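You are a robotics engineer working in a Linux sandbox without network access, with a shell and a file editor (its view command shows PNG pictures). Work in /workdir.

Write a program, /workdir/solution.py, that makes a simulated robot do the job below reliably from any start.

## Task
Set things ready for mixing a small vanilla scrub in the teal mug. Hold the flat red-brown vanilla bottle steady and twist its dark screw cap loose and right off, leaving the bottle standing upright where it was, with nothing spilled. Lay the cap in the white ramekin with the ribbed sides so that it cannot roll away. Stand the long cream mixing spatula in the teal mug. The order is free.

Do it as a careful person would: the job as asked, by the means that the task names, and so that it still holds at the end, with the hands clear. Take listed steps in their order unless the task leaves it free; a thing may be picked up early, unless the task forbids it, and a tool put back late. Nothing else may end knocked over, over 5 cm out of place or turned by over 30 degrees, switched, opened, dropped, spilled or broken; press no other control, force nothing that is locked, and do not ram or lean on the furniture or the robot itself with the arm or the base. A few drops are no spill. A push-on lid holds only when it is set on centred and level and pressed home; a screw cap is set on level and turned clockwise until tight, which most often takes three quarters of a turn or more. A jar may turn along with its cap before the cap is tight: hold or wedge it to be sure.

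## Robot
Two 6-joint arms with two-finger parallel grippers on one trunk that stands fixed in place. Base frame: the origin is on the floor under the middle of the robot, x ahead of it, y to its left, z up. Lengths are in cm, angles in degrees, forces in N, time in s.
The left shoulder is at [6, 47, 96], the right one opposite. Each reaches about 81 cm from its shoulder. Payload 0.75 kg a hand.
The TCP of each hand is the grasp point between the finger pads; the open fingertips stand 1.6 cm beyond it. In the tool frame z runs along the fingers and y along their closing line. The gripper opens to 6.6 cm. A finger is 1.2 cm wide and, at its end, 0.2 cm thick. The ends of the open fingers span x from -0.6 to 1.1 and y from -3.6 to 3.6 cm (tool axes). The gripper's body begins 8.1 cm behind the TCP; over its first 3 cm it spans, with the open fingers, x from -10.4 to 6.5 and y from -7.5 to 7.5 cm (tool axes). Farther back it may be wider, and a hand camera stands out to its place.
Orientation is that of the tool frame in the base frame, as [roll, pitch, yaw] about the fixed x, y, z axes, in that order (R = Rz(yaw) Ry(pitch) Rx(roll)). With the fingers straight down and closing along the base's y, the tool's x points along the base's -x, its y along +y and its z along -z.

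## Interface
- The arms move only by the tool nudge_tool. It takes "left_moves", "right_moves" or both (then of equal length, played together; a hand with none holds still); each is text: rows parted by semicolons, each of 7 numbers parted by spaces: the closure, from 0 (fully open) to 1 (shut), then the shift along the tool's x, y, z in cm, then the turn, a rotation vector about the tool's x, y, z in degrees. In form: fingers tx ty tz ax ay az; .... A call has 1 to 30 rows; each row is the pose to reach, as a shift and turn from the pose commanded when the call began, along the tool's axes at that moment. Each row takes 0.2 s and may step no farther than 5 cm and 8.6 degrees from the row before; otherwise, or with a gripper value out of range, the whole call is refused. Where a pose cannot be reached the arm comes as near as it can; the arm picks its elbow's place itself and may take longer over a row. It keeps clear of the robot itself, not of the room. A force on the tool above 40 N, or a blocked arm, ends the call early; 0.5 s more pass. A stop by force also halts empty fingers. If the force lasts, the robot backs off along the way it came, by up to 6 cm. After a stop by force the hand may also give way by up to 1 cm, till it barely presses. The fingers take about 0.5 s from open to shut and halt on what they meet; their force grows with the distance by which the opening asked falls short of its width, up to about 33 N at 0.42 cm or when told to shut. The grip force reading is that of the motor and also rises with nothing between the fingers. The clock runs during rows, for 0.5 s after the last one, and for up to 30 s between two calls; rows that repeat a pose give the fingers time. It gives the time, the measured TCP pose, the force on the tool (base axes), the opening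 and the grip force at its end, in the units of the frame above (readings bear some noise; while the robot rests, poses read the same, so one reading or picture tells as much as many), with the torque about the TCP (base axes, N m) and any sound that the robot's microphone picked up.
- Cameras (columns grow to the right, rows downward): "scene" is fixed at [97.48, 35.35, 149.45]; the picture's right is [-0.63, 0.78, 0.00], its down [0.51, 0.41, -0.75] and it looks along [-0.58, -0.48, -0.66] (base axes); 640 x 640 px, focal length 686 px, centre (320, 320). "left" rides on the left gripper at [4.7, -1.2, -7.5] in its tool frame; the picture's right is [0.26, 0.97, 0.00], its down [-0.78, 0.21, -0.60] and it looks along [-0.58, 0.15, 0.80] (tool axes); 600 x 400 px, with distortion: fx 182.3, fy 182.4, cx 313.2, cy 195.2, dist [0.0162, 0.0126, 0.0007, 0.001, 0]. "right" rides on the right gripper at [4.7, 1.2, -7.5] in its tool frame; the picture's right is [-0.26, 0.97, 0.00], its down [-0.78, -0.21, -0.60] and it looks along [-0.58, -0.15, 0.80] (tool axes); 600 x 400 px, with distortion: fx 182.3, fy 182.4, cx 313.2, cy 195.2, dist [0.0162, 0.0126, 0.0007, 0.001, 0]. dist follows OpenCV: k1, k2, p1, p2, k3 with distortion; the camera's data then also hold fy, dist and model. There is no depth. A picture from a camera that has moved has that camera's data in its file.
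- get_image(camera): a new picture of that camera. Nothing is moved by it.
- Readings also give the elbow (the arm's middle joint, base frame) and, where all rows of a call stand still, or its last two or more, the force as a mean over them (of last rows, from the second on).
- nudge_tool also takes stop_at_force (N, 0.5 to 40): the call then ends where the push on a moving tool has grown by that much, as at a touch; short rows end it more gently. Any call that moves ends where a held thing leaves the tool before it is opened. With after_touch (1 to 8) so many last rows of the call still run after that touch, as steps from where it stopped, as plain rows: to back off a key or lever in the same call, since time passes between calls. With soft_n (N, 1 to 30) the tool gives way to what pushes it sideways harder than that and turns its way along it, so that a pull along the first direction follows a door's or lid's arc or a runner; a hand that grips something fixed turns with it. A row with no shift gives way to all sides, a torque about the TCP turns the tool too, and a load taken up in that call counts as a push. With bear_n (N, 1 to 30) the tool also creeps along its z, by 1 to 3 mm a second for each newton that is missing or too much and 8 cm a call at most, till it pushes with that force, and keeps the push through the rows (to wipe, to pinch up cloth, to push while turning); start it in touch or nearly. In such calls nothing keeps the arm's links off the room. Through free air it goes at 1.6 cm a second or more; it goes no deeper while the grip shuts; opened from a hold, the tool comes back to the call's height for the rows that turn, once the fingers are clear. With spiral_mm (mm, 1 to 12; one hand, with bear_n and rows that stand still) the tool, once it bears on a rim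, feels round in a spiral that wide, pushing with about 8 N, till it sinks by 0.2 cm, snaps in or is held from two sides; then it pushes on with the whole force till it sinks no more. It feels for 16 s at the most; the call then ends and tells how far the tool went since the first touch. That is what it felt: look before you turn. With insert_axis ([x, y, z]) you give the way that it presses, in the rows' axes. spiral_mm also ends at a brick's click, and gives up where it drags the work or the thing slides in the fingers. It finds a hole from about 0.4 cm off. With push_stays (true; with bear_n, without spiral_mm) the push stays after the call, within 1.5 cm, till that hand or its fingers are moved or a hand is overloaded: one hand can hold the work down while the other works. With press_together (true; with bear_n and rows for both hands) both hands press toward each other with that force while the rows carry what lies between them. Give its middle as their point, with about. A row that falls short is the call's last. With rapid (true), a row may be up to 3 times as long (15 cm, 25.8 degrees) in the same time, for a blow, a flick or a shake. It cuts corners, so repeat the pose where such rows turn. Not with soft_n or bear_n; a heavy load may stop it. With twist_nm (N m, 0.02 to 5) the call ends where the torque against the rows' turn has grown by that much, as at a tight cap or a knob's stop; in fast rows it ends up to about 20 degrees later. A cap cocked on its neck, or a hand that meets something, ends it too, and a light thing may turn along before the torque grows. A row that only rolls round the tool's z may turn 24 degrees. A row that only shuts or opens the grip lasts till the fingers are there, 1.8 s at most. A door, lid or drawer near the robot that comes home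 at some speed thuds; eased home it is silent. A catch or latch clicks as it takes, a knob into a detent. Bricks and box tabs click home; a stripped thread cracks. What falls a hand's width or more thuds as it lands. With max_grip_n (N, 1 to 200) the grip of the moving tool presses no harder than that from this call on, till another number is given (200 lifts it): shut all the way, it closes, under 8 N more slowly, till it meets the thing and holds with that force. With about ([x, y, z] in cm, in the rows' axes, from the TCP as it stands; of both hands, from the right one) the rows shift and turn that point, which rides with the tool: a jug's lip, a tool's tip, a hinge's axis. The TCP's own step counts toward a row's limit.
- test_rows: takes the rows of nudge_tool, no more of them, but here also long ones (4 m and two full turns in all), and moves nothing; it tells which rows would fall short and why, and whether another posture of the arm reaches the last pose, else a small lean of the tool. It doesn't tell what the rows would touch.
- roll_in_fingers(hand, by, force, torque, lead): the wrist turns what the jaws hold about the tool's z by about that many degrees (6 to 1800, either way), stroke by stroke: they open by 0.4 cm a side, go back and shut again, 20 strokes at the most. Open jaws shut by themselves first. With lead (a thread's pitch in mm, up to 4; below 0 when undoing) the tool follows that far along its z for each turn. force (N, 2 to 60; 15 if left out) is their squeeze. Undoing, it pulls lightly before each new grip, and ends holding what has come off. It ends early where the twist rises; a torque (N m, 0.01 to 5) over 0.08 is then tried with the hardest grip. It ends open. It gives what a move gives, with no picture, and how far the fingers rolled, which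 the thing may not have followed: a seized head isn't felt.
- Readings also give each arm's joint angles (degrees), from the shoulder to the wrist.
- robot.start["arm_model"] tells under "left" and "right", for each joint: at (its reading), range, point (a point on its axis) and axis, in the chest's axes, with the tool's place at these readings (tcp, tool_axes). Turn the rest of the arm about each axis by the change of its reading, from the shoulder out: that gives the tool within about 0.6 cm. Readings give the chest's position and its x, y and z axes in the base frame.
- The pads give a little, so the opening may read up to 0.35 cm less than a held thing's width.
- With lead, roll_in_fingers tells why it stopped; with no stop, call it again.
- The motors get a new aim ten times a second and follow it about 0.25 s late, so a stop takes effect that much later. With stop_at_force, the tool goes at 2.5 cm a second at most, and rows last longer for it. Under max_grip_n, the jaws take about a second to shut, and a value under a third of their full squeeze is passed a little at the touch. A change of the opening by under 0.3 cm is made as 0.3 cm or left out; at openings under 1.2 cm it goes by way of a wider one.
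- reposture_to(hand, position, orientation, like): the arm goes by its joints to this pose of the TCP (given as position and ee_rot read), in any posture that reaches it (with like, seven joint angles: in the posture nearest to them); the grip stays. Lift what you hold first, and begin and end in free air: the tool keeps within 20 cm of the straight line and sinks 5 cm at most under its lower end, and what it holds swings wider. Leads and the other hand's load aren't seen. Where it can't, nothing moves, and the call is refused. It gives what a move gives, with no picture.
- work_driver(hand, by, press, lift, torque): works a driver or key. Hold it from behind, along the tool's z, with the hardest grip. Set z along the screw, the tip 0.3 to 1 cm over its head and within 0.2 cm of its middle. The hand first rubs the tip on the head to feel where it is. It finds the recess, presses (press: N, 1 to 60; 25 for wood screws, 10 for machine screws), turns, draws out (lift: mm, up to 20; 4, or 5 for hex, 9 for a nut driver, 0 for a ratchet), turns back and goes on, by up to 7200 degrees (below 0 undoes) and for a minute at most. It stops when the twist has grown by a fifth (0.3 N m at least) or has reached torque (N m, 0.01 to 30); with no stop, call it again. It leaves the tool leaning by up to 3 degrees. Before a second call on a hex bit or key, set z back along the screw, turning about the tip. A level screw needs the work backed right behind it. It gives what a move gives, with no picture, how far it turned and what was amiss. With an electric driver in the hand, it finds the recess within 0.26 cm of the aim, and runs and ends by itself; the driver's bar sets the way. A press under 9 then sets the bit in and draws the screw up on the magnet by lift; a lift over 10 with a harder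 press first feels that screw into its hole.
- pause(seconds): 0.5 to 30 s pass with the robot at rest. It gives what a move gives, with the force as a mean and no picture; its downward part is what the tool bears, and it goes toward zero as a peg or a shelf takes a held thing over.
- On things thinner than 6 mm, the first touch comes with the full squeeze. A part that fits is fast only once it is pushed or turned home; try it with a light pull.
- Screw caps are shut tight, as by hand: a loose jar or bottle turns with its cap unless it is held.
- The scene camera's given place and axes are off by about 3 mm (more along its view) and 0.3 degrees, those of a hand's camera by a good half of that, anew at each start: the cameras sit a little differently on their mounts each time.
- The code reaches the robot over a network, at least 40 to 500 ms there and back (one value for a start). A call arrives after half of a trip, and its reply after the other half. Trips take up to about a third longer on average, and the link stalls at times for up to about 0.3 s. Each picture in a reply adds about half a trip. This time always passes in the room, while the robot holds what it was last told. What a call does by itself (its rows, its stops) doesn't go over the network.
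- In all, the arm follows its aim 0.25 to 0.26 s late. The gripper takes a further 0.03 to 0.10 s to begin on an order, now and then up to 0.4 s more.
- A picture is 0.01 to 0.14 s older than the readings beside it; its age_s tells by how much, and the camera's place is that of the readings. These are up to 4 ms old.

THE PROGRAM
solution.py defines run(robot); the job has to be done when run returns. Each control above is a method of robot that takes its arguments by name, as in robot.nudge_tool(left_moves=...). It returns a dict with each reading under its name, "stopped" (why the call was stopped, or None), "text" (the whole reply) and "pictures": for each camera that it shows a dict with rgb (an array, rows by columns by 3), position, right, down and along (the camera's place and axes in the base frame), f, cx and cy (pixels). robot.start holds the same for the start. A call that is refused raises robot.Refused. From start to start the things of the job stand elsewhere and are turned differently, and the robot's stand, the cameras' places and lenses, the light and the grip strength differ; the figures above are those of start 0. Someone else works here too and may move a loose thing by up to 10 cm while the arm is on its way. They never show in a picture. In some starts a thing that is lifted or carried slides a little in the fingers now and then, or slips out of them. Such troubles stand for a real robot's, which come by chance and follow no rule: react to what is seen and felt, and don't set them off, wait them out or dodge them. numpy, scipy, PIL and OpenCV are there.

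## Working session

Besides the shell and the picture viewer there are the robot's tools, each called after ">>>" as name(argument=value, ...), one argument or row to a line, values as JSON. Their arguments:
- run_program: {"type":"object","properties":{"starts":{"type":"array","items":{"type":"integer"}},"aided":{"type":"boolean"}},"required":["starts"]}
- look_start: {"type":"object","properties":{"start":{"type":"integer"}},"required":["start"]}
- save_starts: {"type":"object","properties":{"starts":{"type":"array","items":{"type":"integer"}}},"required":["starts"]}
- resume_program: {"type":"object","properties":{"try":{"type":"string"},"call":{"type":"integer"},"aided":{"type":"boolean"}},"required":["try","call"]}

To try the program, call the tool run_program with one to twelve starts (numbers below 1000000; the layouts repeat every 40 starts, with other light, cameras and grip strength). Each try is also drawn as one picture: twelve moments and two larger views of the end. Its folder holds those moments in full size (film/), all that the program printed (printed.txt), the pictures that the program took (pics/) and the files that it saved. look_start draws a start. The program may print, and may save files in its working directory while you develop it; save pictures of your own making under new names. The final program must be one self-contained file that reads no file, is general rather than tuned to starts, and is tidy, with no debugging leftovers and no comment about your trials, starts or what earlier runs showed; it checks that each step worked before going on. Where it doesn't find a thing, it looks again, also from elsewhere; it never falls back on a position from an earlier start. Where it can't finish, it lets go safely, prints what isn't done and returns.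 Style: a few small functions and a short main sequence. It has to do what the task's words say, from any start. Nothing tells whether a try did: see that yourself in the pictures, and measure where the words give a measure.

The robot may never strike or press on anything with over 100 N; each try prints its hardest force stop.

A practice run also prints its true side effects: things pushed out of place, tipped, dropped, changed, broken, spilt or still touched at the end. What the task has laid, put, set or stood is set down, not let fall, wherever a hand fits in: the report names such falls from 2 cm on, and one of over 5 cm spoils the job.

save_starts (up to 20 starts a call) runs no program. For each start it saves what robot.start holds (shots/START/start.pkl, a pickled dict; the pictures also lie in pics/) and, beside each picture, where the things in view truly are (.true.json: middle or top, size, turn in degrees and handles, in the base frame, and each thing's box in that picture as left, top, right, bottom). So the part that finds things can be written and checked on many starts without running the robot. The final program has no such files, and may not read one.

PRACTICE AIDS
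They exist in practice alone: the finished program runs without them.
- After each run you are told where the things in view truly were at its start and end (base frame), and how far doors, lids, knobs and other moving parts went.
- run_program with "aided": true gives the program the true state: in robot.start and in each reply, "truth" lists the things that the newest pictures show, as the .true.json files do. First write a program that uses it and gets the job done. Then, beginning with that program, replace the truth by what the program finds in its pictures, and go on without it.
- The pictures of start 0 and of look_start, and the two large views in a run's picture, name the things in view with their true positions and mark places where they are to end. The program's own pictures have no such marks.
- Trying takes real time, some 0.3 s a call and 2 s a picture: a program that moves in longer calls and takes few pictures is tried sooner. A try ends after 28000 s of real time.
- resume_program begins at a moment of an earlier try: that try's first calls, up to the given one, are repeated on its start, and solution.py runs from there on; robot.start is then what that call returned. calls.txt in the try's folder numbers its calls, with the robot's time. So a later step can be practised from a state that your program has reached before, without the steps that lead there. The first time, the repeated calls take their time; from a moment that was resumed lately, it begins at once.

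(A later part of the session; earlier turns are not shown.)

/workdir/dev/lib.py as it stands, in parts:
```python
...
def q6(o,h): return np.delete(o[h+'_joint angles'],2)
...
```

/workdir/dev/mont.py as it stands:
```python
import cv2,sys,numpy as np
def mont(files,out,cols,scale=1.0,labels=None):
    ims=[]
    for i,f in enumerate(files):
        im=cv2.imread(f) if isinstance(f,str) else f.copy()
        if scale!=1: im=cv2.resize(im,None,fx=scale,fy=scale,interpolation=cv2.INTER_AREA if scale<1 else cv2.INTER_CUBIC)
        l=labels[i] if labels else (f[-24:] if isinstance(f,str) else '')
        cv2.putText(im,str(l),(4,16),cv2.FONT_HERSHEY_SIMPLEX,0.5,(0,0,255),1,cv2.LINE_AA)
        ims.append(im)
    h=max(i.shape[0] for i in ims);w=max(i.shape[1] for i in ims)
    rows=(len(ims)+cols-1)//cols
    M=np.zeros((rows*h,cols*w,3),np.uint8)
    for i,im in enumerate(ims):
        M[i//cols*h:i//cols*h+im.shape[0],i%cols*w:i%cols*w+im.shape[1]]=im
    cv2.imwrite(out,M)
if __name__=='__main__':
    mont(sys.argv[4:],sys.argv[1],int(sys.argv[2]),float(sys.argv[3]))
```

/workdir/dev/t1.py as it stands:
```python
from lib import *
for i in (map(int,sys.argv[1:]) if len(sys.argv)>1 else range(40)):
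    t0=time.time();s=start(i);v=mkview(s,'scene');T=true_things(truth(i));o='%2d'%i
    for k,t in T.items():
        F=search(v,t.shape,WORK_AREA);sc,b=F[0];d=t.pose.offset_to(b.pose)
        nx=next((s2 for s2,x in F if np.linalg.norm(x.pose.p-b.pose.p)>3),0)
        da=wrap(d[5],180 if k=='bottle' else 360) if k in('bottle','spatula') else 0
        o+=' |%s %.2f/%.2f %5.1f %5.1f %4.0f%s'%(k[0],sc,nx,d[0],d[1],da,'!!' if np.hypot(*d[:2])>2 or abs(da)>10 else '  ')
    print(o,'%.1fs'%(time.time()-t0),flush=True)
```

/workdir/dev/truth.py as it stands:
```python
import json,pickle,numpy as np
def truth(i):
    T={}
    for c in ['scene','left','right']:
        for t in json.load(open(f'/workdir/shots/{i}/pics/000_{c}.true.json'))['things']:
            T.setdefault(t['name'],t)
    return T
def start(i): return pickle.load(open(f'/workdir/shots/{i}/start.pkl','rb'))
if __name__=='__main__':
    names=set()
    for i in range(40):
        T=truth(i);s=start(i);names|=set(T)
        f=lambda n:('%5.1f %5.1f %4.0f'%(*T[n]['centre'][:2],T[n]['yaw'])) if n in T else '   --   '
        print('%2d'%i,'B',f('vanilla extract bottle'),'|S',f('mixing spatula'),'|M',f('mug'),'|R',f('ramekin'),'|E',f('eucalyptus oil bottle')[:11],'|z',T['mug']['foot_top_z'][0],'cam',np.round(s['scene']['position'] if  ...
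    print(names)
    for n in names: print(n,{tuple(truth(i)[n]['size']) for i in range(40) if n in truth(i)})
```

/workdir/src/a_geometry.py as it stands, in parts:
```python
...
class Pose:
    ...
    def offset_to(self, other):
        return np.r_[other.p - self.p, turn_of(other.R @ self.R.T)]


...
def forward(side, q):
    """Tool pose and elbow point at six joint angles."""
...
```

View /workdir/start0/pics/000_scene.png

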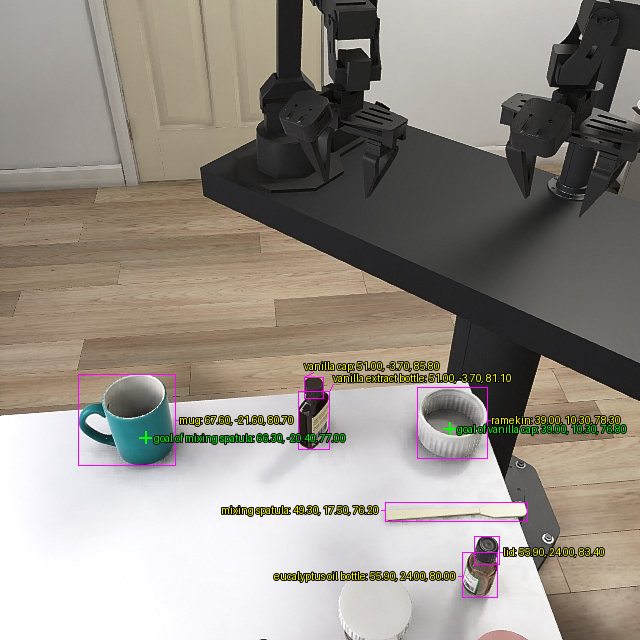

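```bash
cd /workdir/dev; cat > fr.py <<'E'
from lib import *
def jac(h,q):
    P=forward(h,q)[0]
    return np.array([P.offset_to(forward(h,q+d)[0])*100 for d in np.eye(6)*.01]).T
for rn in ['005_start14','005_start7']:
    D=pickle.load(open(f'/workdir/runs/{rn}/fr.pkl','rb'))
    print(rn)
    pq=None;pm=None
    for n,(h,q,o) in enumerate(D[:28]+D[56:70]):
        qc=np.delete(q,2);qm=q6(o,h)
        J=jac(h,qm);W=np.r_[o[h+'_contact_force'],o[h+'_ft_torque']]
        tau=(J[:3].T@W[:3]*.01*57.3+J[3:].T@W[3:])
        print(h[0],n%14,'d',(qc-pq if n%14 else qc).round(1),'err',(qm-qc).round(1),'tau',tau.round(2))
        pq=qc
E
python fr.py; python t1.py
```

```text
005_start14
l 0 d [51.7 43.  44.9 -0.  92.1  6.7] err [-0.2  0.2  1.2  0.1 -0.   0.4] tau [-0.35  3.53  6.87 -0.1   5.44  0.03]
l 1 d [-1.6 -2.1  1.1 -1.1  3.1 -3. ] err [ 0.2  2.6  0.5  0.  -0.7  0.1] tau [ 0.69 -2.12 -6.97  0.32 -6.4   0.08]
l 2 d [ 0.1  0.7 -1.6  3.3  0.   5.1] err [ 0.   1.9  0.6 -0.2 -0.1 -0.4] tau [-0.02  2.58  2.39 -0.15  1.12 -0.02]
l 3 d [ 0.   0.1 -0.2  0.5  0.   0.8] err [ 0.   1.8  0.   0.   0.2 -0.3] tau [ 0.15 -0.22 -0.88  0.   -0.67 -0.04]
l 4 d [ 0.7  2.8  0.2 -4.6 -1.7 -2. ] err [-0.1  0.5  0.3  0.   0.   0.1] tau [-0.3  -2.84 -1.54 -0.04  0.23  0.03]
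l 5 d [ 1.3 -3.4 -0.4 -1.4  0.9 -3.7] err [-0.2  2.7  0.4  0.2  0.1  0.2] tau [-0.01 -1.56 -5.85 -0.04 -5.26  0.01]
l 6 d [ 0.2 -0.5 -0.1 -0.2  0.1 -0.6] err [-0.1  2.3  0.6  0.1 -0.2 -0. ] tau [-0.21  2.57  1.38  0.08 -0.17  0.06]
l 7 d [ 0.5  0.5  1.2  4.6 -0.1  6.8] err [-0.2  1.8 -0.1  0.   0.2 -0.3] tau [-0.28  1.59  1.99 -0.2   0.99 -0.01]
l 8 d [ 0.6  3.8  0.2 -4.5  0.7 -4.6] err [-0.1  0.6  0.  -0.  -0.1  0.3] tau [-0.04 -0.34  1.39  0.12  1.5   0.  ]
l 9 d [ 0.1  0.6  0.  -0.7  0.1 -0.7] err [-0.2  0.2  0.6  0.2 -0.4  0.2] tau [-0.56 -2.11 -1.07 -0.14  0.25 -0.  ]
l 10 d [-2.5 -2.1  0.3  4.7 -4.1  0.2] err [ 0.2  2.4  0.2 -0.   0.1 -0. ] tau [ 0.11  0.28 -1.63 -0.02 -1.72  0.02]
l 11 d [-0.1  1.9 -2.2 -0.1  2.1  4.1] err [ 0.2  0.5  1.   0.  -0.6 -0.4] tau [ 0.25  0.73  2.47  0.13  2.13 -0.02]
l 12 d [-0.   0.3 -0.3 -0.   0.3  0.6] err [ 0.1  0.5  0.9  0.  -0.5 -0.1] tau [-0.59 -0.94 -0.66 -0.15 -0.06 -0.04]
l 13 d [0. 0. 0. 0. 0. 0.] err [ 0.1  0.5  0.9  0.  -0.5 -0.1] tau [-0.13 -1.1  -0.27  0.04  0.45 -0.07]
l 0 d [50.  11.6 96.3 -0.  72.1  5. ] err [ 0.2  2.3 -0.4 -0.1  0.6  0.4] tau [ 0.13 -0.44 -4.94  0.18 -2.92  0.06]
l 1 d [ 0.4  2.8  2.8 -3.9  2.1  2.2] err [-0.2  0.4 -0.2  0.1 -0.2 -0.2] tau [-0.04 -1.96 -1.78 -0.02 -0.43 -0.02]
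l 2 d [-1.4 -3.7 -4.8  2.5  0.3 -2.3] err [ 0.   2.2  0.7  0.  -0.1 -0.1] tau [ 0.62  2.96  2.29  0.25 -0.14  0.02]
l 3 d [-0.2 -0.5 -0.7  0.4  0.  -0.3] err [ 0.1  2.2  0.6  0.   0.1 -0. ] tau [ 0.3   3.08  1.99  0.11 -0.41  0.05]
l 4 d [ 1.3  2.5  3.1 -1.7 -3.7  2.2] err [-0.2  0.4 -0.1  0.1  0.1 -0.2] tau [-0.57 -2.33 -2.51 -0.28 -0.28 -0.04]
l 5 d [-0.  -2.8 -2.4  2.3  1.3  0.1] err [-0.2  2.1  0.3  0.1  0.3 -0.2] tau [-0.04  2.01 -0.19 -0.07 -0.82  0.01]
l 6 d [-0.  -0.4 -0.4  0.3  0.2  0. ] err [-0.2  2.   0.6 -0.2  0.1 -0.2] tau [-0.36  2.78  1.47 -0.23 -0.63 -0.01]
l 7 d [ 1.   4.7  2.7  1.4  3.5 -2.2] err [-0.2  0.1 -0.2 -0.2 -0.  -0.1] tau [-0.19 -2.04 -1.98 -0.16 -0.68 -0.02]
l 8 d [ 0.3 -2.8 -1.9 -5.2 -7.1 -1.9] err [-0.1  2.2  0.2 -0.   0.8 -0. ] tau [-0.33  2.63  1.49  0.06  0.15  0.08]
l 9 d [ 0.  -0.4 -0.3 -0.8 -1.1 -0.3] err [-0.1  2.2  0.4  0.4  0.6 -0. ] tau [-0.24  2.97  1.85  0.1   0.23  0.06]
l 10 d [-2.3 -0.9  0.1  7.9  6.1  4.4] err [ 0.3  2.   0.2 -0.4 -0.2 -0.1] tau [ 0.1   1.15 -1.88 -0.06 -2.28 -0.06]
l 11 d [ 2.8  1.7  1.3 -6.1  1.2 -2.8] err [-0.1  0.3  0.1  0.  -0.2  0.2] tau [-0.38 -1.25 -0.93 -0.1  -0.25  0.05]
l 12 d [ 0.4  0.3  0.2 -0.9  0.2 -0.4] err [-0.3  0.5 -0.1  0.4  0.  -0.3] tau [-0.56 -0.4   1.79 -0.08  1.09  0.05]
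l 13 d [0. 0. 0. 0. 0. 0.] err [-0.3  0.6 -0.1  0.4  0.  -0.3] tau [-0.47 -0.65  1.08 -0.09  0.82  0.05]
r 0 d [51.7 43.  44.9 -0.  92.1  6.7] err [-0.2  0.5  0.4 -0.1  0.2  0.4] tau [-0.15  3.72  7.24  0.06  5.45  0.02]
r 1 d [ 1.4  2.3  1.5  2.2  2.4 -3.2] err [-0.1  0.2  0.2 -0.3 -0.4  0.1] tau [-0.4  -2.83 -2.19 -0.15 -0.78  0.07]
r 2 d [ 0.5 -1.5 -1.3 -3.5 -1.8  3.7] err [-0.1  1.8  0.4  0.   0.1 -0.1] tau [-0.55 -1.38 -3.28 -0.16 -2.51 -0.06]
r 3 d [ 0.1 -0.2 -0.2 -0.5 -0.3  0.6] err [-0.2  2.   0.2  0.1  0.2 -0.3] tau [-0.1   0.78 -0.58  0.04 -1.07 -0.02]
r 4 d [-1.2  1.5  1.1  0.3  3.3 -0.2] err [ 0.   0.5  1.1 -0.  -0.7  0. ] tau [ 0.38 -0.56 -0.54  0.07 -0.44  0.03]
r 5 d [-2.1 -1.1  0.1 -1.5 -2.6  1.5] err [ 0.1  1.6  0.6  0.1  0.4 -0.2] tau [ 0.48  2.61  3.24  0.32  2.12 -0.03]
r 6 d [-0.3 -0.2  0.  -0.2 -0.4  0.2] err [ 0.2  1.8  0.   0.1  0.3 -0.1] tau [-0.17  1.75  3.06  0.04  2.3   0.01]
r 7 d [ 0.6 -2.1 -2.6  3.8 -2.3 -5.2] err [-0.   3.1  0.5 -0.3  0.3 -0.1] tau [-0.27  3.04  0.88 -0.21 -0.62  0.05]
r 8 d [ 2.7  3.1  4.2 -3.2 -1.4  4.3] err [-0.1  0.9 -0.8  0.1  0.4 -0.4] tau [-0.01 -2.06 -0.98  0.04  0.38 -0.04]
r 9 d [ 0.4  0.5  0.6 -0.5 -0.2  0.6] err [-0.1  0.8 -0.4  0.1  0.3 -0.1] tau [-0.25  0.69  3.48  0.09  3.06 -0.02]
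r 10 d [-1.1 -0.  -3.4 -0.2  1.7  0.4] err [ 0.2  1.1  0.9 -0.  -0.3 -0.1] tau [ 0.16  3.78  6.01  0.24  4.05 -0.06]
r 11 d [-2.7 -4.1 -3.   5.9  5.3 -2.6] err [ 0.1  2.6  1.2 -0.4 -0.5 -0. ] tau [ 0.34  3.32  1.05 -0.01 -1.06  0.03]
r 12 d [-0.4 -0.6 -0.5  0.9  0.8 -0.4] err [ 0.1  3.   0.6 -0.2 -0.2  0.4] tau [ 0.18  4.02  1.8  -0.14 -0.68  0.02]
r 13 d [0. 0. 0. 0. 0. 0.] err [ 0.1  2.9  0.4 -0.2 -0.2  0.4] tau [ 0.36  3.34  0.7  -0.01 -1.47  0.03]
005_start7
l 0 d [51.7 43.  44.9 -0.  92.1  6.7] err [-0.2  0.5  0.8  0.1 -0.   0.2] tau [ 0.01  3.67  7.41 -0.08  5.73  0.02]
l 1 d [ 1.6  2.6  2.9 -0.   1.2  0.4] err [ 0.   0.1  0.5 -0.1 -0.4 -0. ] tau [-0.29 -2.93 -2.7  -0.02 -1.24 -0.04]
l 2 d [ 0.  -3.2 -0.1  3.6 -0.4  0.1] err [-0.   2.7  0.5 -0.2  0.1 -0.1] tau [ 0.19  0.84 -2.49  0.05 -2.97  0.04]
l 3 d [ 0.  -0.5 -0.   0.5 -0.1  0. ] err [-0.   3.1  0.2 -0.4  0.2 -0.1] tau [-0.26  1.5  -1.24 -0.22 -2.07 -0.  ]
l 4 d [-1.7  3.1 -3.7 -7.6 -4.   0.9] err [ 0.   1.1 -0.3  0.1  0.9 -0.2] tau [-0.73  3.27  6.68 -0.05  5.63 -0.04]
l 5 d [ 1.1 -2.5  3.4  6.2  2.  -3.6] err [-0.2  3.2 -0.9 -0.1  0.3  0.1] tau [-0.64 -1.59 -6.13 -0.21 -5.85  0.02]
l 6 d [ 0.2 -0.4  0.5  0.9  0.3 -0.5] err [-0.   3.2 -0.9 -0.4  0.3  0.4] tau [-0.85 -1.64 -6.32 -0.3  -5.79  0.01]
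l 7 d [ 0.4  1.  -4.6 -5.9 -1.7  0. ] err [-0.2  2.1  0.6  0.3  0.2  0. ] tau [-0.51  4.35  5.05 -0.01  3.04 -0.05]
l 8 d [ 0.  -2.5 -1.3 -1.2  5.   1.5] err [-0.1  2.5  1.   0.2 -0.3 -0.2] tau [-0.32  4.16  3.27  0.08  0.92  0.  ]
l 9 d [ 0.  -0.4 -0.2 -0.2  0.8  0.2] err [-0.1  2.8  0.8  0.3 -0.3 -0.1] tau [-0.32  4.25  2.42  0.06 -0.12 -0.04]
l 10 d [ 0.1  3.1  0.8  6.8 -4.1 -2.4] err [-0.1  0.1  0.9 -0.3 -0.1  0.2] tau [-0.16 -0.03  1.75 -0.18  2.18  0.06]
l 11 d [-2.4  1.9  5.1 -0.7 -2.   7.1] err [ 0.1  0.2  0.3  0.2  0.1 -0.3] tau [ 0.39 -3.73 -3.27  0.28 -1.07 -0.01]
l 12 d [-0.4  0.3  0.8 -0.1 -0.3  1.1] err [ 0.1  0.5  0.1  0.1  0.2 -0.5] tau [ 0.44 -2.35 -1.58  0.15 -0.1  -0.04]
l 13 d [0. 0. 0. 0. 0. 0.] err [ 0.1  0.5  0.1  0.1  0.1 -0.5] tau [-0.03 -1.85 -0.97 -0.03  0.22 -0.04]
l 0 d [50.  11.6 96.3 -0.  72.1  5. ] err [ 0.2  2.3 -0.4  0.   0.5  0.2] tau [ 0.1  -0.17 -4.99  0.09 -3.12  0.03]
l 1 d [-1.3 -2.8 -2.2  0.3 -0.8  1.4] err [ 0.2  2.1  0.7 -0.1  0.4  0.1] tau [ 0.14  3.41  2.9   0.16  0.57 -0.  ]
l 2 d [ 1.9  5.4  1.7 -1.8 -2.5  0.7] err [-0.2  0.3 -0.1  0.3  0.1 -0.5] tau [-0.17 -2.62 -2.81 -0.01 -0.42  0.01]
l 3 d [ 0.3  0.8  0.2 -0.3 -0.4  0.1] err [-0.2  0.4 -0.3  0.1  0.3 -0.2] tau [ 0.14 -2.3  -2.08 -0.01 -0.06 -0.03]
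l 4 d [-1.8 -0.9  1.1  3.2  3.6 -5.2] err [ 0.   1.3 -0.4 -0.   0.  -0.2] tau [ 0.59 -1.23 -3.66  0.23 -2.29 -0.  ]
l 5 d [ 0.8 -1.4 -3.7 -1.7  3.7  0.1] err [-0.1  2.2  0.5  0.  -0.1 -0. ] tau [-0.42  3.5   2.72 -0.11 -0.19 -0.02]
l 6 d [ 0.1 -0.2 -0.6 -0.2  0.6  0. ] err [-0.1  2.4  0.4  0.3  0.2  0.1] tau [-0.08  3.43  2.93  0.08 -0.05 -0.01]
l 7 d [-0.4  0.   4.3  2.1 -3.6 -0.6] err [ 0.2  2.1 -0.2 -0.4  0.2  0.2] tau [ 0.47 -0.52 -5.15  0.17 -3.   -0.02]
l 8 d [ 0.7  0.1 -3.2 -1.6  0.5  2.9] err [-0.1  1.9  0.4  0.1  0.1 -0.2] tau [-0.33  2.46  1.98 -0.06  0.16 -0.  ]
l 9 d [ 0.1  0.  -0.5 -0.2  0.1  0.4] err [-0.2  1.9  0.6  0.3  0.1 -0.1] tau [-0.16  2.41  2.3   0.03  0.45 -0.01]
l 10 d [ 0.4 -1.3 -0.1 -1.6 -1.   3.2] err [-0.   2.4  0.4  0.3  0.5 -0.1] tau [-0.19  3.56  2.85  0.05  0.55 -0.02]
l 11 d [-2.6 -2.   3.2  4.4  2.3 -2. ] err [ 0.3  2.2 -0.5 -0.3  0.1  0.1] tau [ 0.08 -0.4  -4.61  0.   -3.39 -0.  ]
l 12 d [-0.4 -0.3  0.5  0.7  0.3 -0.3] err [ 0.2  2.3 -0.4 -0.3 -0.   0.2] tau [-0.15 -0.52 -5.27 -0.05 -3.75 -0.02]
l 13 d [0. 0. 0. 0. 0. 0.] err [ 0.1  2.2 -0.3 -0.3 -0.   0.2] tau [ 0.32  0.2  -3.86  0.11 -3.05 -0.05]
r 0 d [51.7 43.  44.9 -0.  92.1  6.7] err [-0.3  0.3  0.9  0.1  0.2  0.2] tau [-0.05  3.46  6.74 -0.03  5.38  0.02]
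r 1 d [-1.2 -2.2 -0.   0.1  2.7 -3.8] err [ 0.2  2.5  0.5 -0.1 -0.2  0.1] tau [ 0.37  2.51  0.71  0.09 -0.9   0.06]
r 2 d [-0.3  1.7 -2.8 -0.4 -3.3 -0.1] err [ 0.1  0.9  0.9 -0.1 -0.   0.1] tau [0.4  2.19 3.83 0.23 3.14 0.02]
r 3 d [-0.   0.3 -0.4 -0.1 -0.5 -0. ] err [ 0.1  0.8  0.2 -0.   0.6  0. ] tau [-0.32  3.97  7.68 -0.05  6.33  0.07]
r 4 d [ 2.5 -1.6  0.8  0.5  3.4  4.4] err [-0.1  2.4  0.  -0.1  0.4 -0.2] tau [ 0.16  4.31  3.99 -0.03  1.69  0.  ]
r 5 d [-2.9 -0.6  2.2  3.1  0.8 -1.2] err [-0.   2.8 -0.9 -0.   0.5  0. ] tau [-0.08 -3.   -7.24  0.05 -6.08  0.06]
r 6 d [-0.4 -0.1  0.3  0.5  0.1 -0.2] err [ 0.2  2.9 -0.2 -0.4  0.2  0.2] tau [ 0.15 -2.7  -7.52  0.12 -6.44  0.07]
r 7 d [ 2.5  3.6  2.8 -7.  -0.8  4.6] err [-0.   0.8 -0.5  0.1  0.1 -0.3] tau [-0.1  -0.35  1.27  0.12  1.38 -0.02]
r 8 d [-2.1 -1.1 -2.3  5.7 -0.8 -1.3] err [ 0.1  2.   0.5 -0.1  0.   0. ] tau [ 0.29  4.33  5.24 -0.09  2.88 -0.01]
r 9 d [-0.3 -0.2 -0.3  0.9 -0.1 -0.2] err [ 0.1  2.1  0.5 -0.1 -0.2  0.1] tau [-0.31 -3.18 -6.91 -0.1  -5.39  0.05]
r 10 d [ 0.8 -2.8 -0.4 -7.1  2.5 -3.9] err [-0.1  2.6  0.6  0.3 -0.1  0.5] tau [ 0.39 -0.37 -3.92  0.17 -3.85  0.05]
r 11 d [ 2.4  3.3  0.7  2.8 -0.5 -0.9] err [-0.   0.7 -0.2 -0.1  0.2  0.2] tau [ 0.22 -1.65 -0.38 -0.02  0.76 -0.02]
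r 12 d [ 0.4  0.5  0.1  0.4 -0.1 -0.1] err [-0.1  0.4  0.3 -0.1 -0.   0.4] tau [-0.37 -0.96  0.33 -0.23  0.93  0.09]
r 13 d [0. 0. 0. 0. 0. 0.] err [-0.1  0.5  0.3 -0.1 -0.   0.4] tau [-0.11 -0.71  0.7  -0.16  1.17  0.04]
 0 |b 0.87/0.44   0.3   0.4   -1   |m 0.58/0.09   0.5   0.4    0   |r 0.98/0.60   0.3   0.3    0   |s 0.91/0.31   0.3   0.4    0   3.1s
 1 |b 0.97/0.49   0.7   0.0    2   |m 0.71/0.11   0.6   0.1    0   |r 0.97/0.74   0.6  -0.1    0   |s 0.98/0.41   0.6   0.0    0   2.9s
 2 |b 0.92/0.48   0.5   0.4   -0   |m 0.64/0.06   0.5   0.4    0   |r 0.95/0.66   0.3   0.5    0   |s 0.99/0.44   0.4   0.5    0   3.1s
 3 |b 0.90/0.54  -0.2  -0.5   -1   |m 0.61/0.13  -0.2  -0.4    0   |r 0.96/0.67  -0.1  -0.5    0   |s 0.96/0.34  -0.3  -0.5    0   3.2s
 4 |b 0.82/0.38   0.5   0.7   -1   |m 0.63/0.08   0.6   0.5    0   |r 0.94/0.61   0.4   0.6    0   |s 0.89/0.56   0.4   0.7   -0   3.2s
 5 |b 0.92/0.52  -0.2  -0.4    0   |m 0.53/0.09  -0.1  -0.4    0   |r 0.96/0.59  -0.3  -0.4    0   |s 0.98/0.41  -0.3  -0.4   -0   3.0s
 6 |b 0.89/0.43  -0.2   0.1   -2   |m 0.68/0.12  -0.3   0.0    0   |r 0.94/0.63  -0.2   0.1    0   |s 0.71/0.43  -0.1   0.1   -0   3.0s
 7 |b 0.81/0.46  -0.0  -0.3    1   |m 0.64/0.08  -0.0  -0.2    0   |r 0.94/0.66  -0.0  -0.2    0   |s 0.98/0.24  -0.1  -0.4   -0   3.2s
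 8 |b 0.89/0.55  -0.1  -0.7   -1   |m 0.58/0.14  -0.1  -0.5    0   |r 0.87/0.63   0.1  -0.7    0   |s 0.94/0.52  -0.1  -0.8    1   3.5s
 9 |b 0.81/0.57   0.3  -0.1    1   |m 0.64/0.07   0.2   0.0    0   |r 0.96/0.56   0.3  -0.1    0   |s 0.74/0.40   0.3  -0.0    0   3.8s
10 |b 0.87/0.47   0.1   0.7   -1   |m 0.51/0.18   0.2   0.9    0   |r 0.94/0.71   0.0   0.6    0   |s 0.95/0.52   0.0   0.7    0   3.6s
11 |b 0.92/0.64  -0.3  -0.5   -1   |m 0.54/0.12  -0.2  -0.6    0   |r 0.92/0.59  -0.4  -0.6    0   |s 0.91/0.29  -0.2  -0.5    0   3.5s
12 |b 0.95/0.34  -0.5  -0.0    1   |m 0.62/0.07  -0.4   0.1    0   |r 0.92/0.66  -0.4  -0.1    0   |s 0.68/0.46  -0.5  -0.1    1   3.5s
13 |b 0.97/0.50  -0.0   0.4    2   |m 0.64/0.09   0.1   0.4    0   |r 0.98/0.62   0.1   0.4    0   |s 0.94/0.40  -0.0   0.4   -1   3.4s
14 |b 0.94/0.51  -0.0   0.3    2   |m 0.53/0.06  -0.2   0.3    0   |r 0.93/0.79  -0.1   0.3    0   |s 0.94/0.50  -0.2   0.4    0   3.3s
15 |b 0.90/0.64   0.5   0.1    1   |m 0.58/0.11   0.5   0.1    0   |r 0.95/0.65   0.6  -0.0    0   |s 0.81/0.19   0.4  -0.0    1   3.4s
16 |b 0.81/0.46   0.8   0.4    2   |m 0.65/0.06   0.8   0.4    0   |r 0.78/0.50   0.8   0.5    0   |s 0.89/0.35   0.8   0.4    0   2.9s
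17 |b 0.90/0.53  -0.0  -0.1   -1   |m 0.65/0.12   0.1  -0.0    0   |r 0.98/0.74  -0.1  -0.2    0   |s 0.98/0.45  -0.1  -0.1    0   3.3s
18 |b 0.61/0.50   0.1   0.4   -3   |m 0.61/0.06   0.3   0.4    0   |r 0.97/0.65  -0.0   0.4    0   |s 0.96/0.20   0.1   0.6    0   3.2s
19 |b 0.90/0.49  -0.2  -0.4    1   |m 0.61/0.11  -0.1  -0.3    0   |r 0.97/0.69  -0.2  -0.4    0   |s 0.97/0.37  -0.2  -0.3    0   3.2s
20 |b 0.84/0.55  -0.4  -1.5    2   |m 0.55/0.06  -0.2  -1.2    0   |r 0.81/0.73  -0.7  -1.6    0   |s 0.82/0.49  -0.6  -1.4    0   3.0s
21 |b 0.95/0.42   0.5   0.0   -0   |m 0.63/0.06   0.5   0.1    0   |r 0.95/0.71   0.6   0.0    0   |s 0.68/0.36   0.7  -0.1    0   3.2s
22 |b 0.79/0.46  -0.0   0.0   -0   |m 0.66/0.04  -0.1   0.0    0   |r 0.94/0.75  -0.0   0.2    0   |s 0.97/0.34   0.1   0.1    0   3.4s
23 |b 0.66/0.48  -0.2   0.7    1   |m 0.54/0.08  -0.1   0.7    0   |r 0.96/0.64  -0.4   0.7    0   |s 0.96/0.47  -0.3   0.7   -0   3.2s
24 |b 0.82/0.47   0.0  -0.4    1   |m 0.53/0.08  -0.0  -0.3    0   |r 0.95/0.74  -0.1  -0.5    0   |s 0.97/0.48  -0.1  -0.4    0   3.1s
25 |b 0.96/0.33  -0.1  -0.3    2   |m 0.58/0.06   0.1  -0.5    0   |r 0.96/0.62  -0.0  -0.4    0   |s 0.94/0.25  -0.1  -0.2    0   3.5s
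26 |b 0.78/0.48   0.1  -0.2    2   |m 0.60/0.06   0.0  -0.3    0   |r 0.94/0.69  -0.0  -0.2    0   |s 0.87/0.32   0.0  -0.1    1   3.1s
27 |b 0.85/0.44  -0.1   0.1    2   |m 0.53/0.11  -0.2   0.0    0   |r 0.91/0.41  -0.5   0.2    0   |s 0.50/0.23  -0.2   0.2   -0   4.0s
28 |b 0.85/0.49  -0.1  -0.0   -2   |m 0.59/0.07  -0.2   0.2    0   |r 0.89/0.55  -0.1  -0.1    0   |s 0.83/0.48  -0.2  -0.0   -0   3.6s
29 |b 0.96/0.49  -0.2  -0.6   -1   |m 0.62/0.04  -0.2  -0.6    0   |r 0.91/0.65  -0.3  -0.7    0   |s 0.99/0.54  -0.3  -0.4    0   3.2s
30 |b 0.93/0.46   0.7   0.3    1   |m 0.53/0.09   0.7   0.1    0   |r 0.94/0.70   0.6   0.3    0   |s 0.83/0.50   0.8   0.3    1   3.2s
31 |b 0.78/0.50  -0.1   0.1   -2   |m 0.57/0.06  -0.3   0.3    0   |r 0.97/0.63  -0.1  -0.1    0   |s 0.92/0.45  -0.2  -0.1    1   3.5s
32 |b 0.92/0.40   0.5   0.0    1   |m 0.60/0.06   0.3   0.0    0   |r 0.96/0.72   0.5   0.0    0   |s 0.67/0.55   0.4   0.1    0   3.1s
33 |b 0.94/0.50  -0.2   0.1   -4   |m 0.65/0.07  -0.3   0.2    0   |r 0.98/0.67  -0.1   0.2    0   |s 0.96/0.50  -0.3   0.2   -0   4.0s
34 |b 0.86/0.53   0.1   0.3   -3   |m 0.49/0.08   0.2   0.2    0   |r 0.95/0.78   0.1   0.3    0   |s 0.42/0.40  -4.4  -4.1 -176!! 3.3s
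35 |b 0.84/0.48  -0.1  -0.1   -3   |m 0.62/0.08   0.1  -0.1    0   |r 0.93/0.62  -0.1  -0.2    0   |s 0.95/0.50  -0.1  -0.1    0   3.8s
36 |b 0.87/0.39  -0.7   0.1   -1   |m 0.58/0.12  -0.8   0.1    0   |r 0.91/0.81  -0.6   0.1    0   |s 0.95/0.38  -0.7   0.0   -0   3.4s
37 |b 0.83/0.46  -0.7   0.0    3   |m 0.50/0.06  -1.0  -0.1    0   |r 0.98/0.54  -0.5  -0.1    0   |s 0.97/0.40  -0.7  -0.0   -1   5.0s
38 |b 0.93/0.47   0.0  -0.2   -1   |m 0.60/0.09   0.0  -0.3    0   |r 0.95/0.75  -0.0  -0.3    0   |s 0.95/0.50   0.1  -0.1    0   3.8s
39 |b 0.83/0.53   0.5   0.0   -0   |m 0.57/0.14   0.4   0.2    0   |r 0.88/0.66   0.8  -0.0    0   |s 0.73/0.00   0.4  -0.0    0   3.9s
```

```bash
cd /workdir/dev; python - <<'E'
from lib import *
N={}
for i in range(40):
    for c in ['scene','left','right']:
        for t in json.load(open(f'/workdir/shots/{i}/pics/000_{c}.true.json'))['things']:
            N.setdefault((t['name'],tuple(t['size'])),set()).add(i)
for k,v in N.items(): print(k,len(v))
print(truth(0)['mug'])
ims=[]
for i in (0,4,12,34):
    s=start(i)
    ims+=[cv2.resize(s['pictures'][c]['rgb'][...,::-1],(480,480) if c=='scene' else (600,400)) for c in('scene','left','right')]
mont(ims,'z.png',3,.8)
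E
cat feas.py | head -50
```

```text
from kin import *
from truth import *
import itertools,sys
def world(i):
    T=truth(i);e=T['eucalyptus oil bottle'];a=e['yaw']+70;o=np.array([*e['centre'][:2],0])
    tf=lambda x,y:(o+rz(a)@[x-51.5,y-12.5,0])[:2]
    ob=[(*tf(51.5,12.5),1.6,84.3),(*tf(55.5,0),3.7,81.9),(*tf(63,11.5),3.7,81.9),(*tf(60,-11.5),1.6,84.3),(*tf(63.5,-18.5),1.6,84.3),(*tf(58.5,-35),3.7,77.6),(*tf(75.5,-2.6),4.8,84),(*tf(77.5,12.4),3.1,81)]
    m=T['mug'];u=rz(m['yaw'])[:2,0];c=np.array(m['centre'][:2])-1.85*u
    ob+=[(*c,3.9,85.5),(*(c+5*u),.8,84.5),(*(c+6.9*u),.8,84),(*T['ramekin']['centre'][:2],4.5,80.6)]
    inv=lambda p:(rz(-a)@(np.r_[p[:2],0]-o))[:2]+[51.5,12.5]
    ontable=lambda p:inv(p)[0]>20.5+3 and inv(p)[1]<20-3
    return T,np.array(ob),ontable,c
def hand(w):
    P=[]
    for s in(-1,1):
        y=s*w/2
        P+=[(0,y+s*.3,1,.6),(0,y+s*.4,-.3,.9),(0,y+s*.7,-1.8,1.3)]+[(x,y+s*1.0,z,1.2) for x,z in[(-1,-3.2),(1.3,-3.2),(-1.5,-4.8),(1.9,-4.6),(-1,-6.5),(1,-6.5)]]
    P+=[(x*(2.3-.17*abs(y)),y,-8.5,1.3) for x in(-1,0,1) for y in np.linspace(-6.4,6.4,9)]
    P+=[(5.4,y,-8.3,1.1) for y in(-1.3,1.3)]
    P+=[(x,y,z,1.3) for x,z in[(-9.4,-11),(-9.9,-12),(-7.6,-12),(-8,-13),(-5,-12.8)] for y in(-1.1,1.1)]
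    P+=[(0,0,z,3.2) for z in(-12,-15,-18,-20)]
    return np.array(P)
def balls(h,p,R,w,q=None):
    H=hand(w);B=np.c_[p+H[:,:3]@R.T,H[:,3]]
    if q is not None:
        _,_,e,wr=fk(h,q);B=np.r_[B,[[*(wr+(e-wr)*t),3.3] for t in np.linspace(.1,1,9)]]
    return B
def clear(B,ob):
    dx=np.maximum(np.hypot(B[:,None,0]-ob[:,0],B[:,None,1]-ob[:,1])-ob[:,2],0);dz=np.maximum(B[:,None,2]-ob[:,3],0)
    pl=np.hypot(np.maximum(B[:,0]-18,0),np.maximum(B[:,2]-83.3,0))-B[:,3]
    return min((np.hypot(dx,dz)-B[:,None,3]).min(),pl.min())
def ok(h,p,R):
    for f in(False,True):
        q=ik(h,p,R,f)
        if q is not None and -100<q[1]<68 and 24<q[3]<170 and abs(q[4])<172 and -102<q[5]<122 and abs(q[6])<172: return q
def gap(A,B): return (np.linalg.norm(A[:,None,:3]-B[:,:3],axis=2)-A[:,None,3]-B[:,3]).min()
if __name__=='__main__':
  for th,hh,ro,b in [(10,6,0,1.2),(15,5.3,0,1.2),(20,4.6,0,1.5),(25,4,0,1.5),(25,5.5,0,1.5),(30,3.5,0,1.5),(30,5.5,180,1.5),(35,4.6,180,1.5),(35,5.5,180,1.8),(40,5,180,1.8)]:
    A=balls('left',np.array([-b,0,76+hh]),aim(0,90-th,ro),2.5)
    g=[gap(A,balls('right',np.array([0,0,86.7]),aim(a,0),3.2)) for a in range(0,360,15)]
    print(th,hh,ro,b,'table %.1f'%((A[:,2]-A[:,3]).min()-76),np.round(g[:13],1))Traceback (most recent call last):
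  File "<stdin>", line 6, in <module>
KeyError: 'size'
```

View /workdir/dev/z.png

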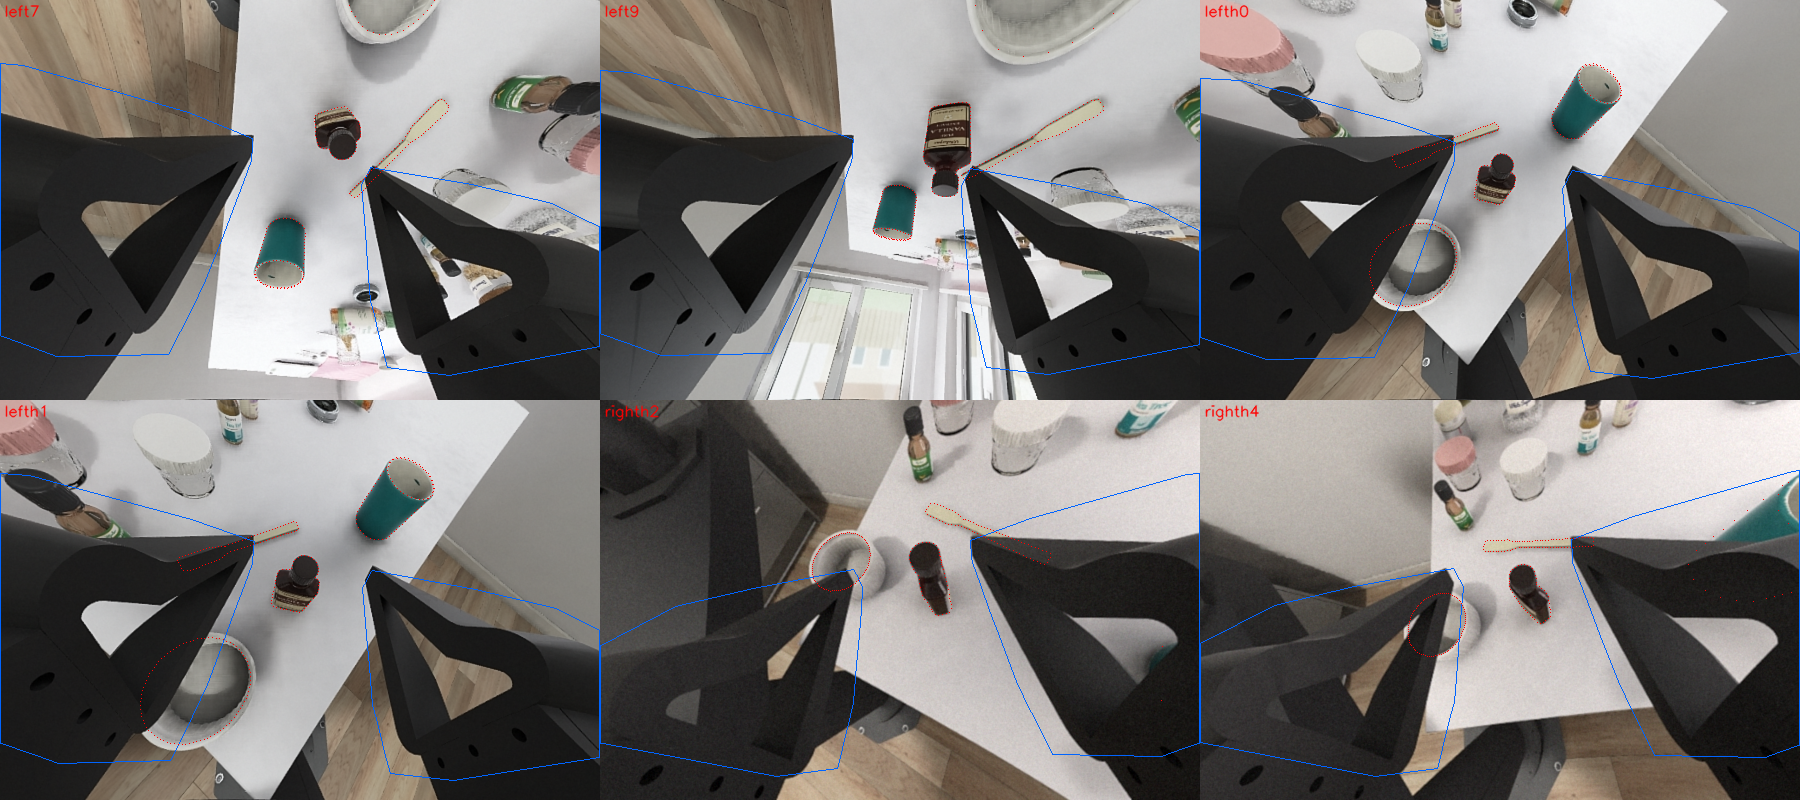

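```bash
cd /workdir/dev; python - <<'E'
from lib import *
N={}
for i in range(40):
    for k,t in truth(i).items():
        N.setdefault(k,set()).add(i)
print({k:len(v) for k,v in N.items()})
print(truth(0)['mug'])
ims=[]
for i in (0,4,12,34):
    s=start(i)
    ims+=[cv2.resize(s['pictures'][c]['rgb'][...,::-1],(400,400) if c=='scene' else (600,400)) for c in('scene','left','right')]
M=np.concatenate([np.concatenate(ims[k:k+3],1) for k in range(0,12,3)],0)
cv2.imwrite('z.png',M)
E
```

```text
{'vanilla extract bottle': 40, 'vanilla cap': 40, 'table ramekin': 39, 'mixing spatula': 40, 'mug': 40, 'ramekin': 40, 'lid': 40, 'eucalyptus oil bottle': 40, 'gift jar lid': 36, 'small gift jar': 31, 'tea tree oil bottle': 13, 'lavender oil bottle': 5, 'metal screw band': 2, 'dial': 5, 'kitchen timer': 1, 'white sugar tub lid': 1}
{'name': 'mug', 'centre': [67.6, -21.6, 80.7], 'size': [11.6, 7.8, 9.5], 'yaw': -40.0, 'tilt': 0, 'foot_top_z': [76.0, 85.5], 'handles': [[71.7, -25.1, 81.5]], 'box': [78, 374, 175, 465]}
```

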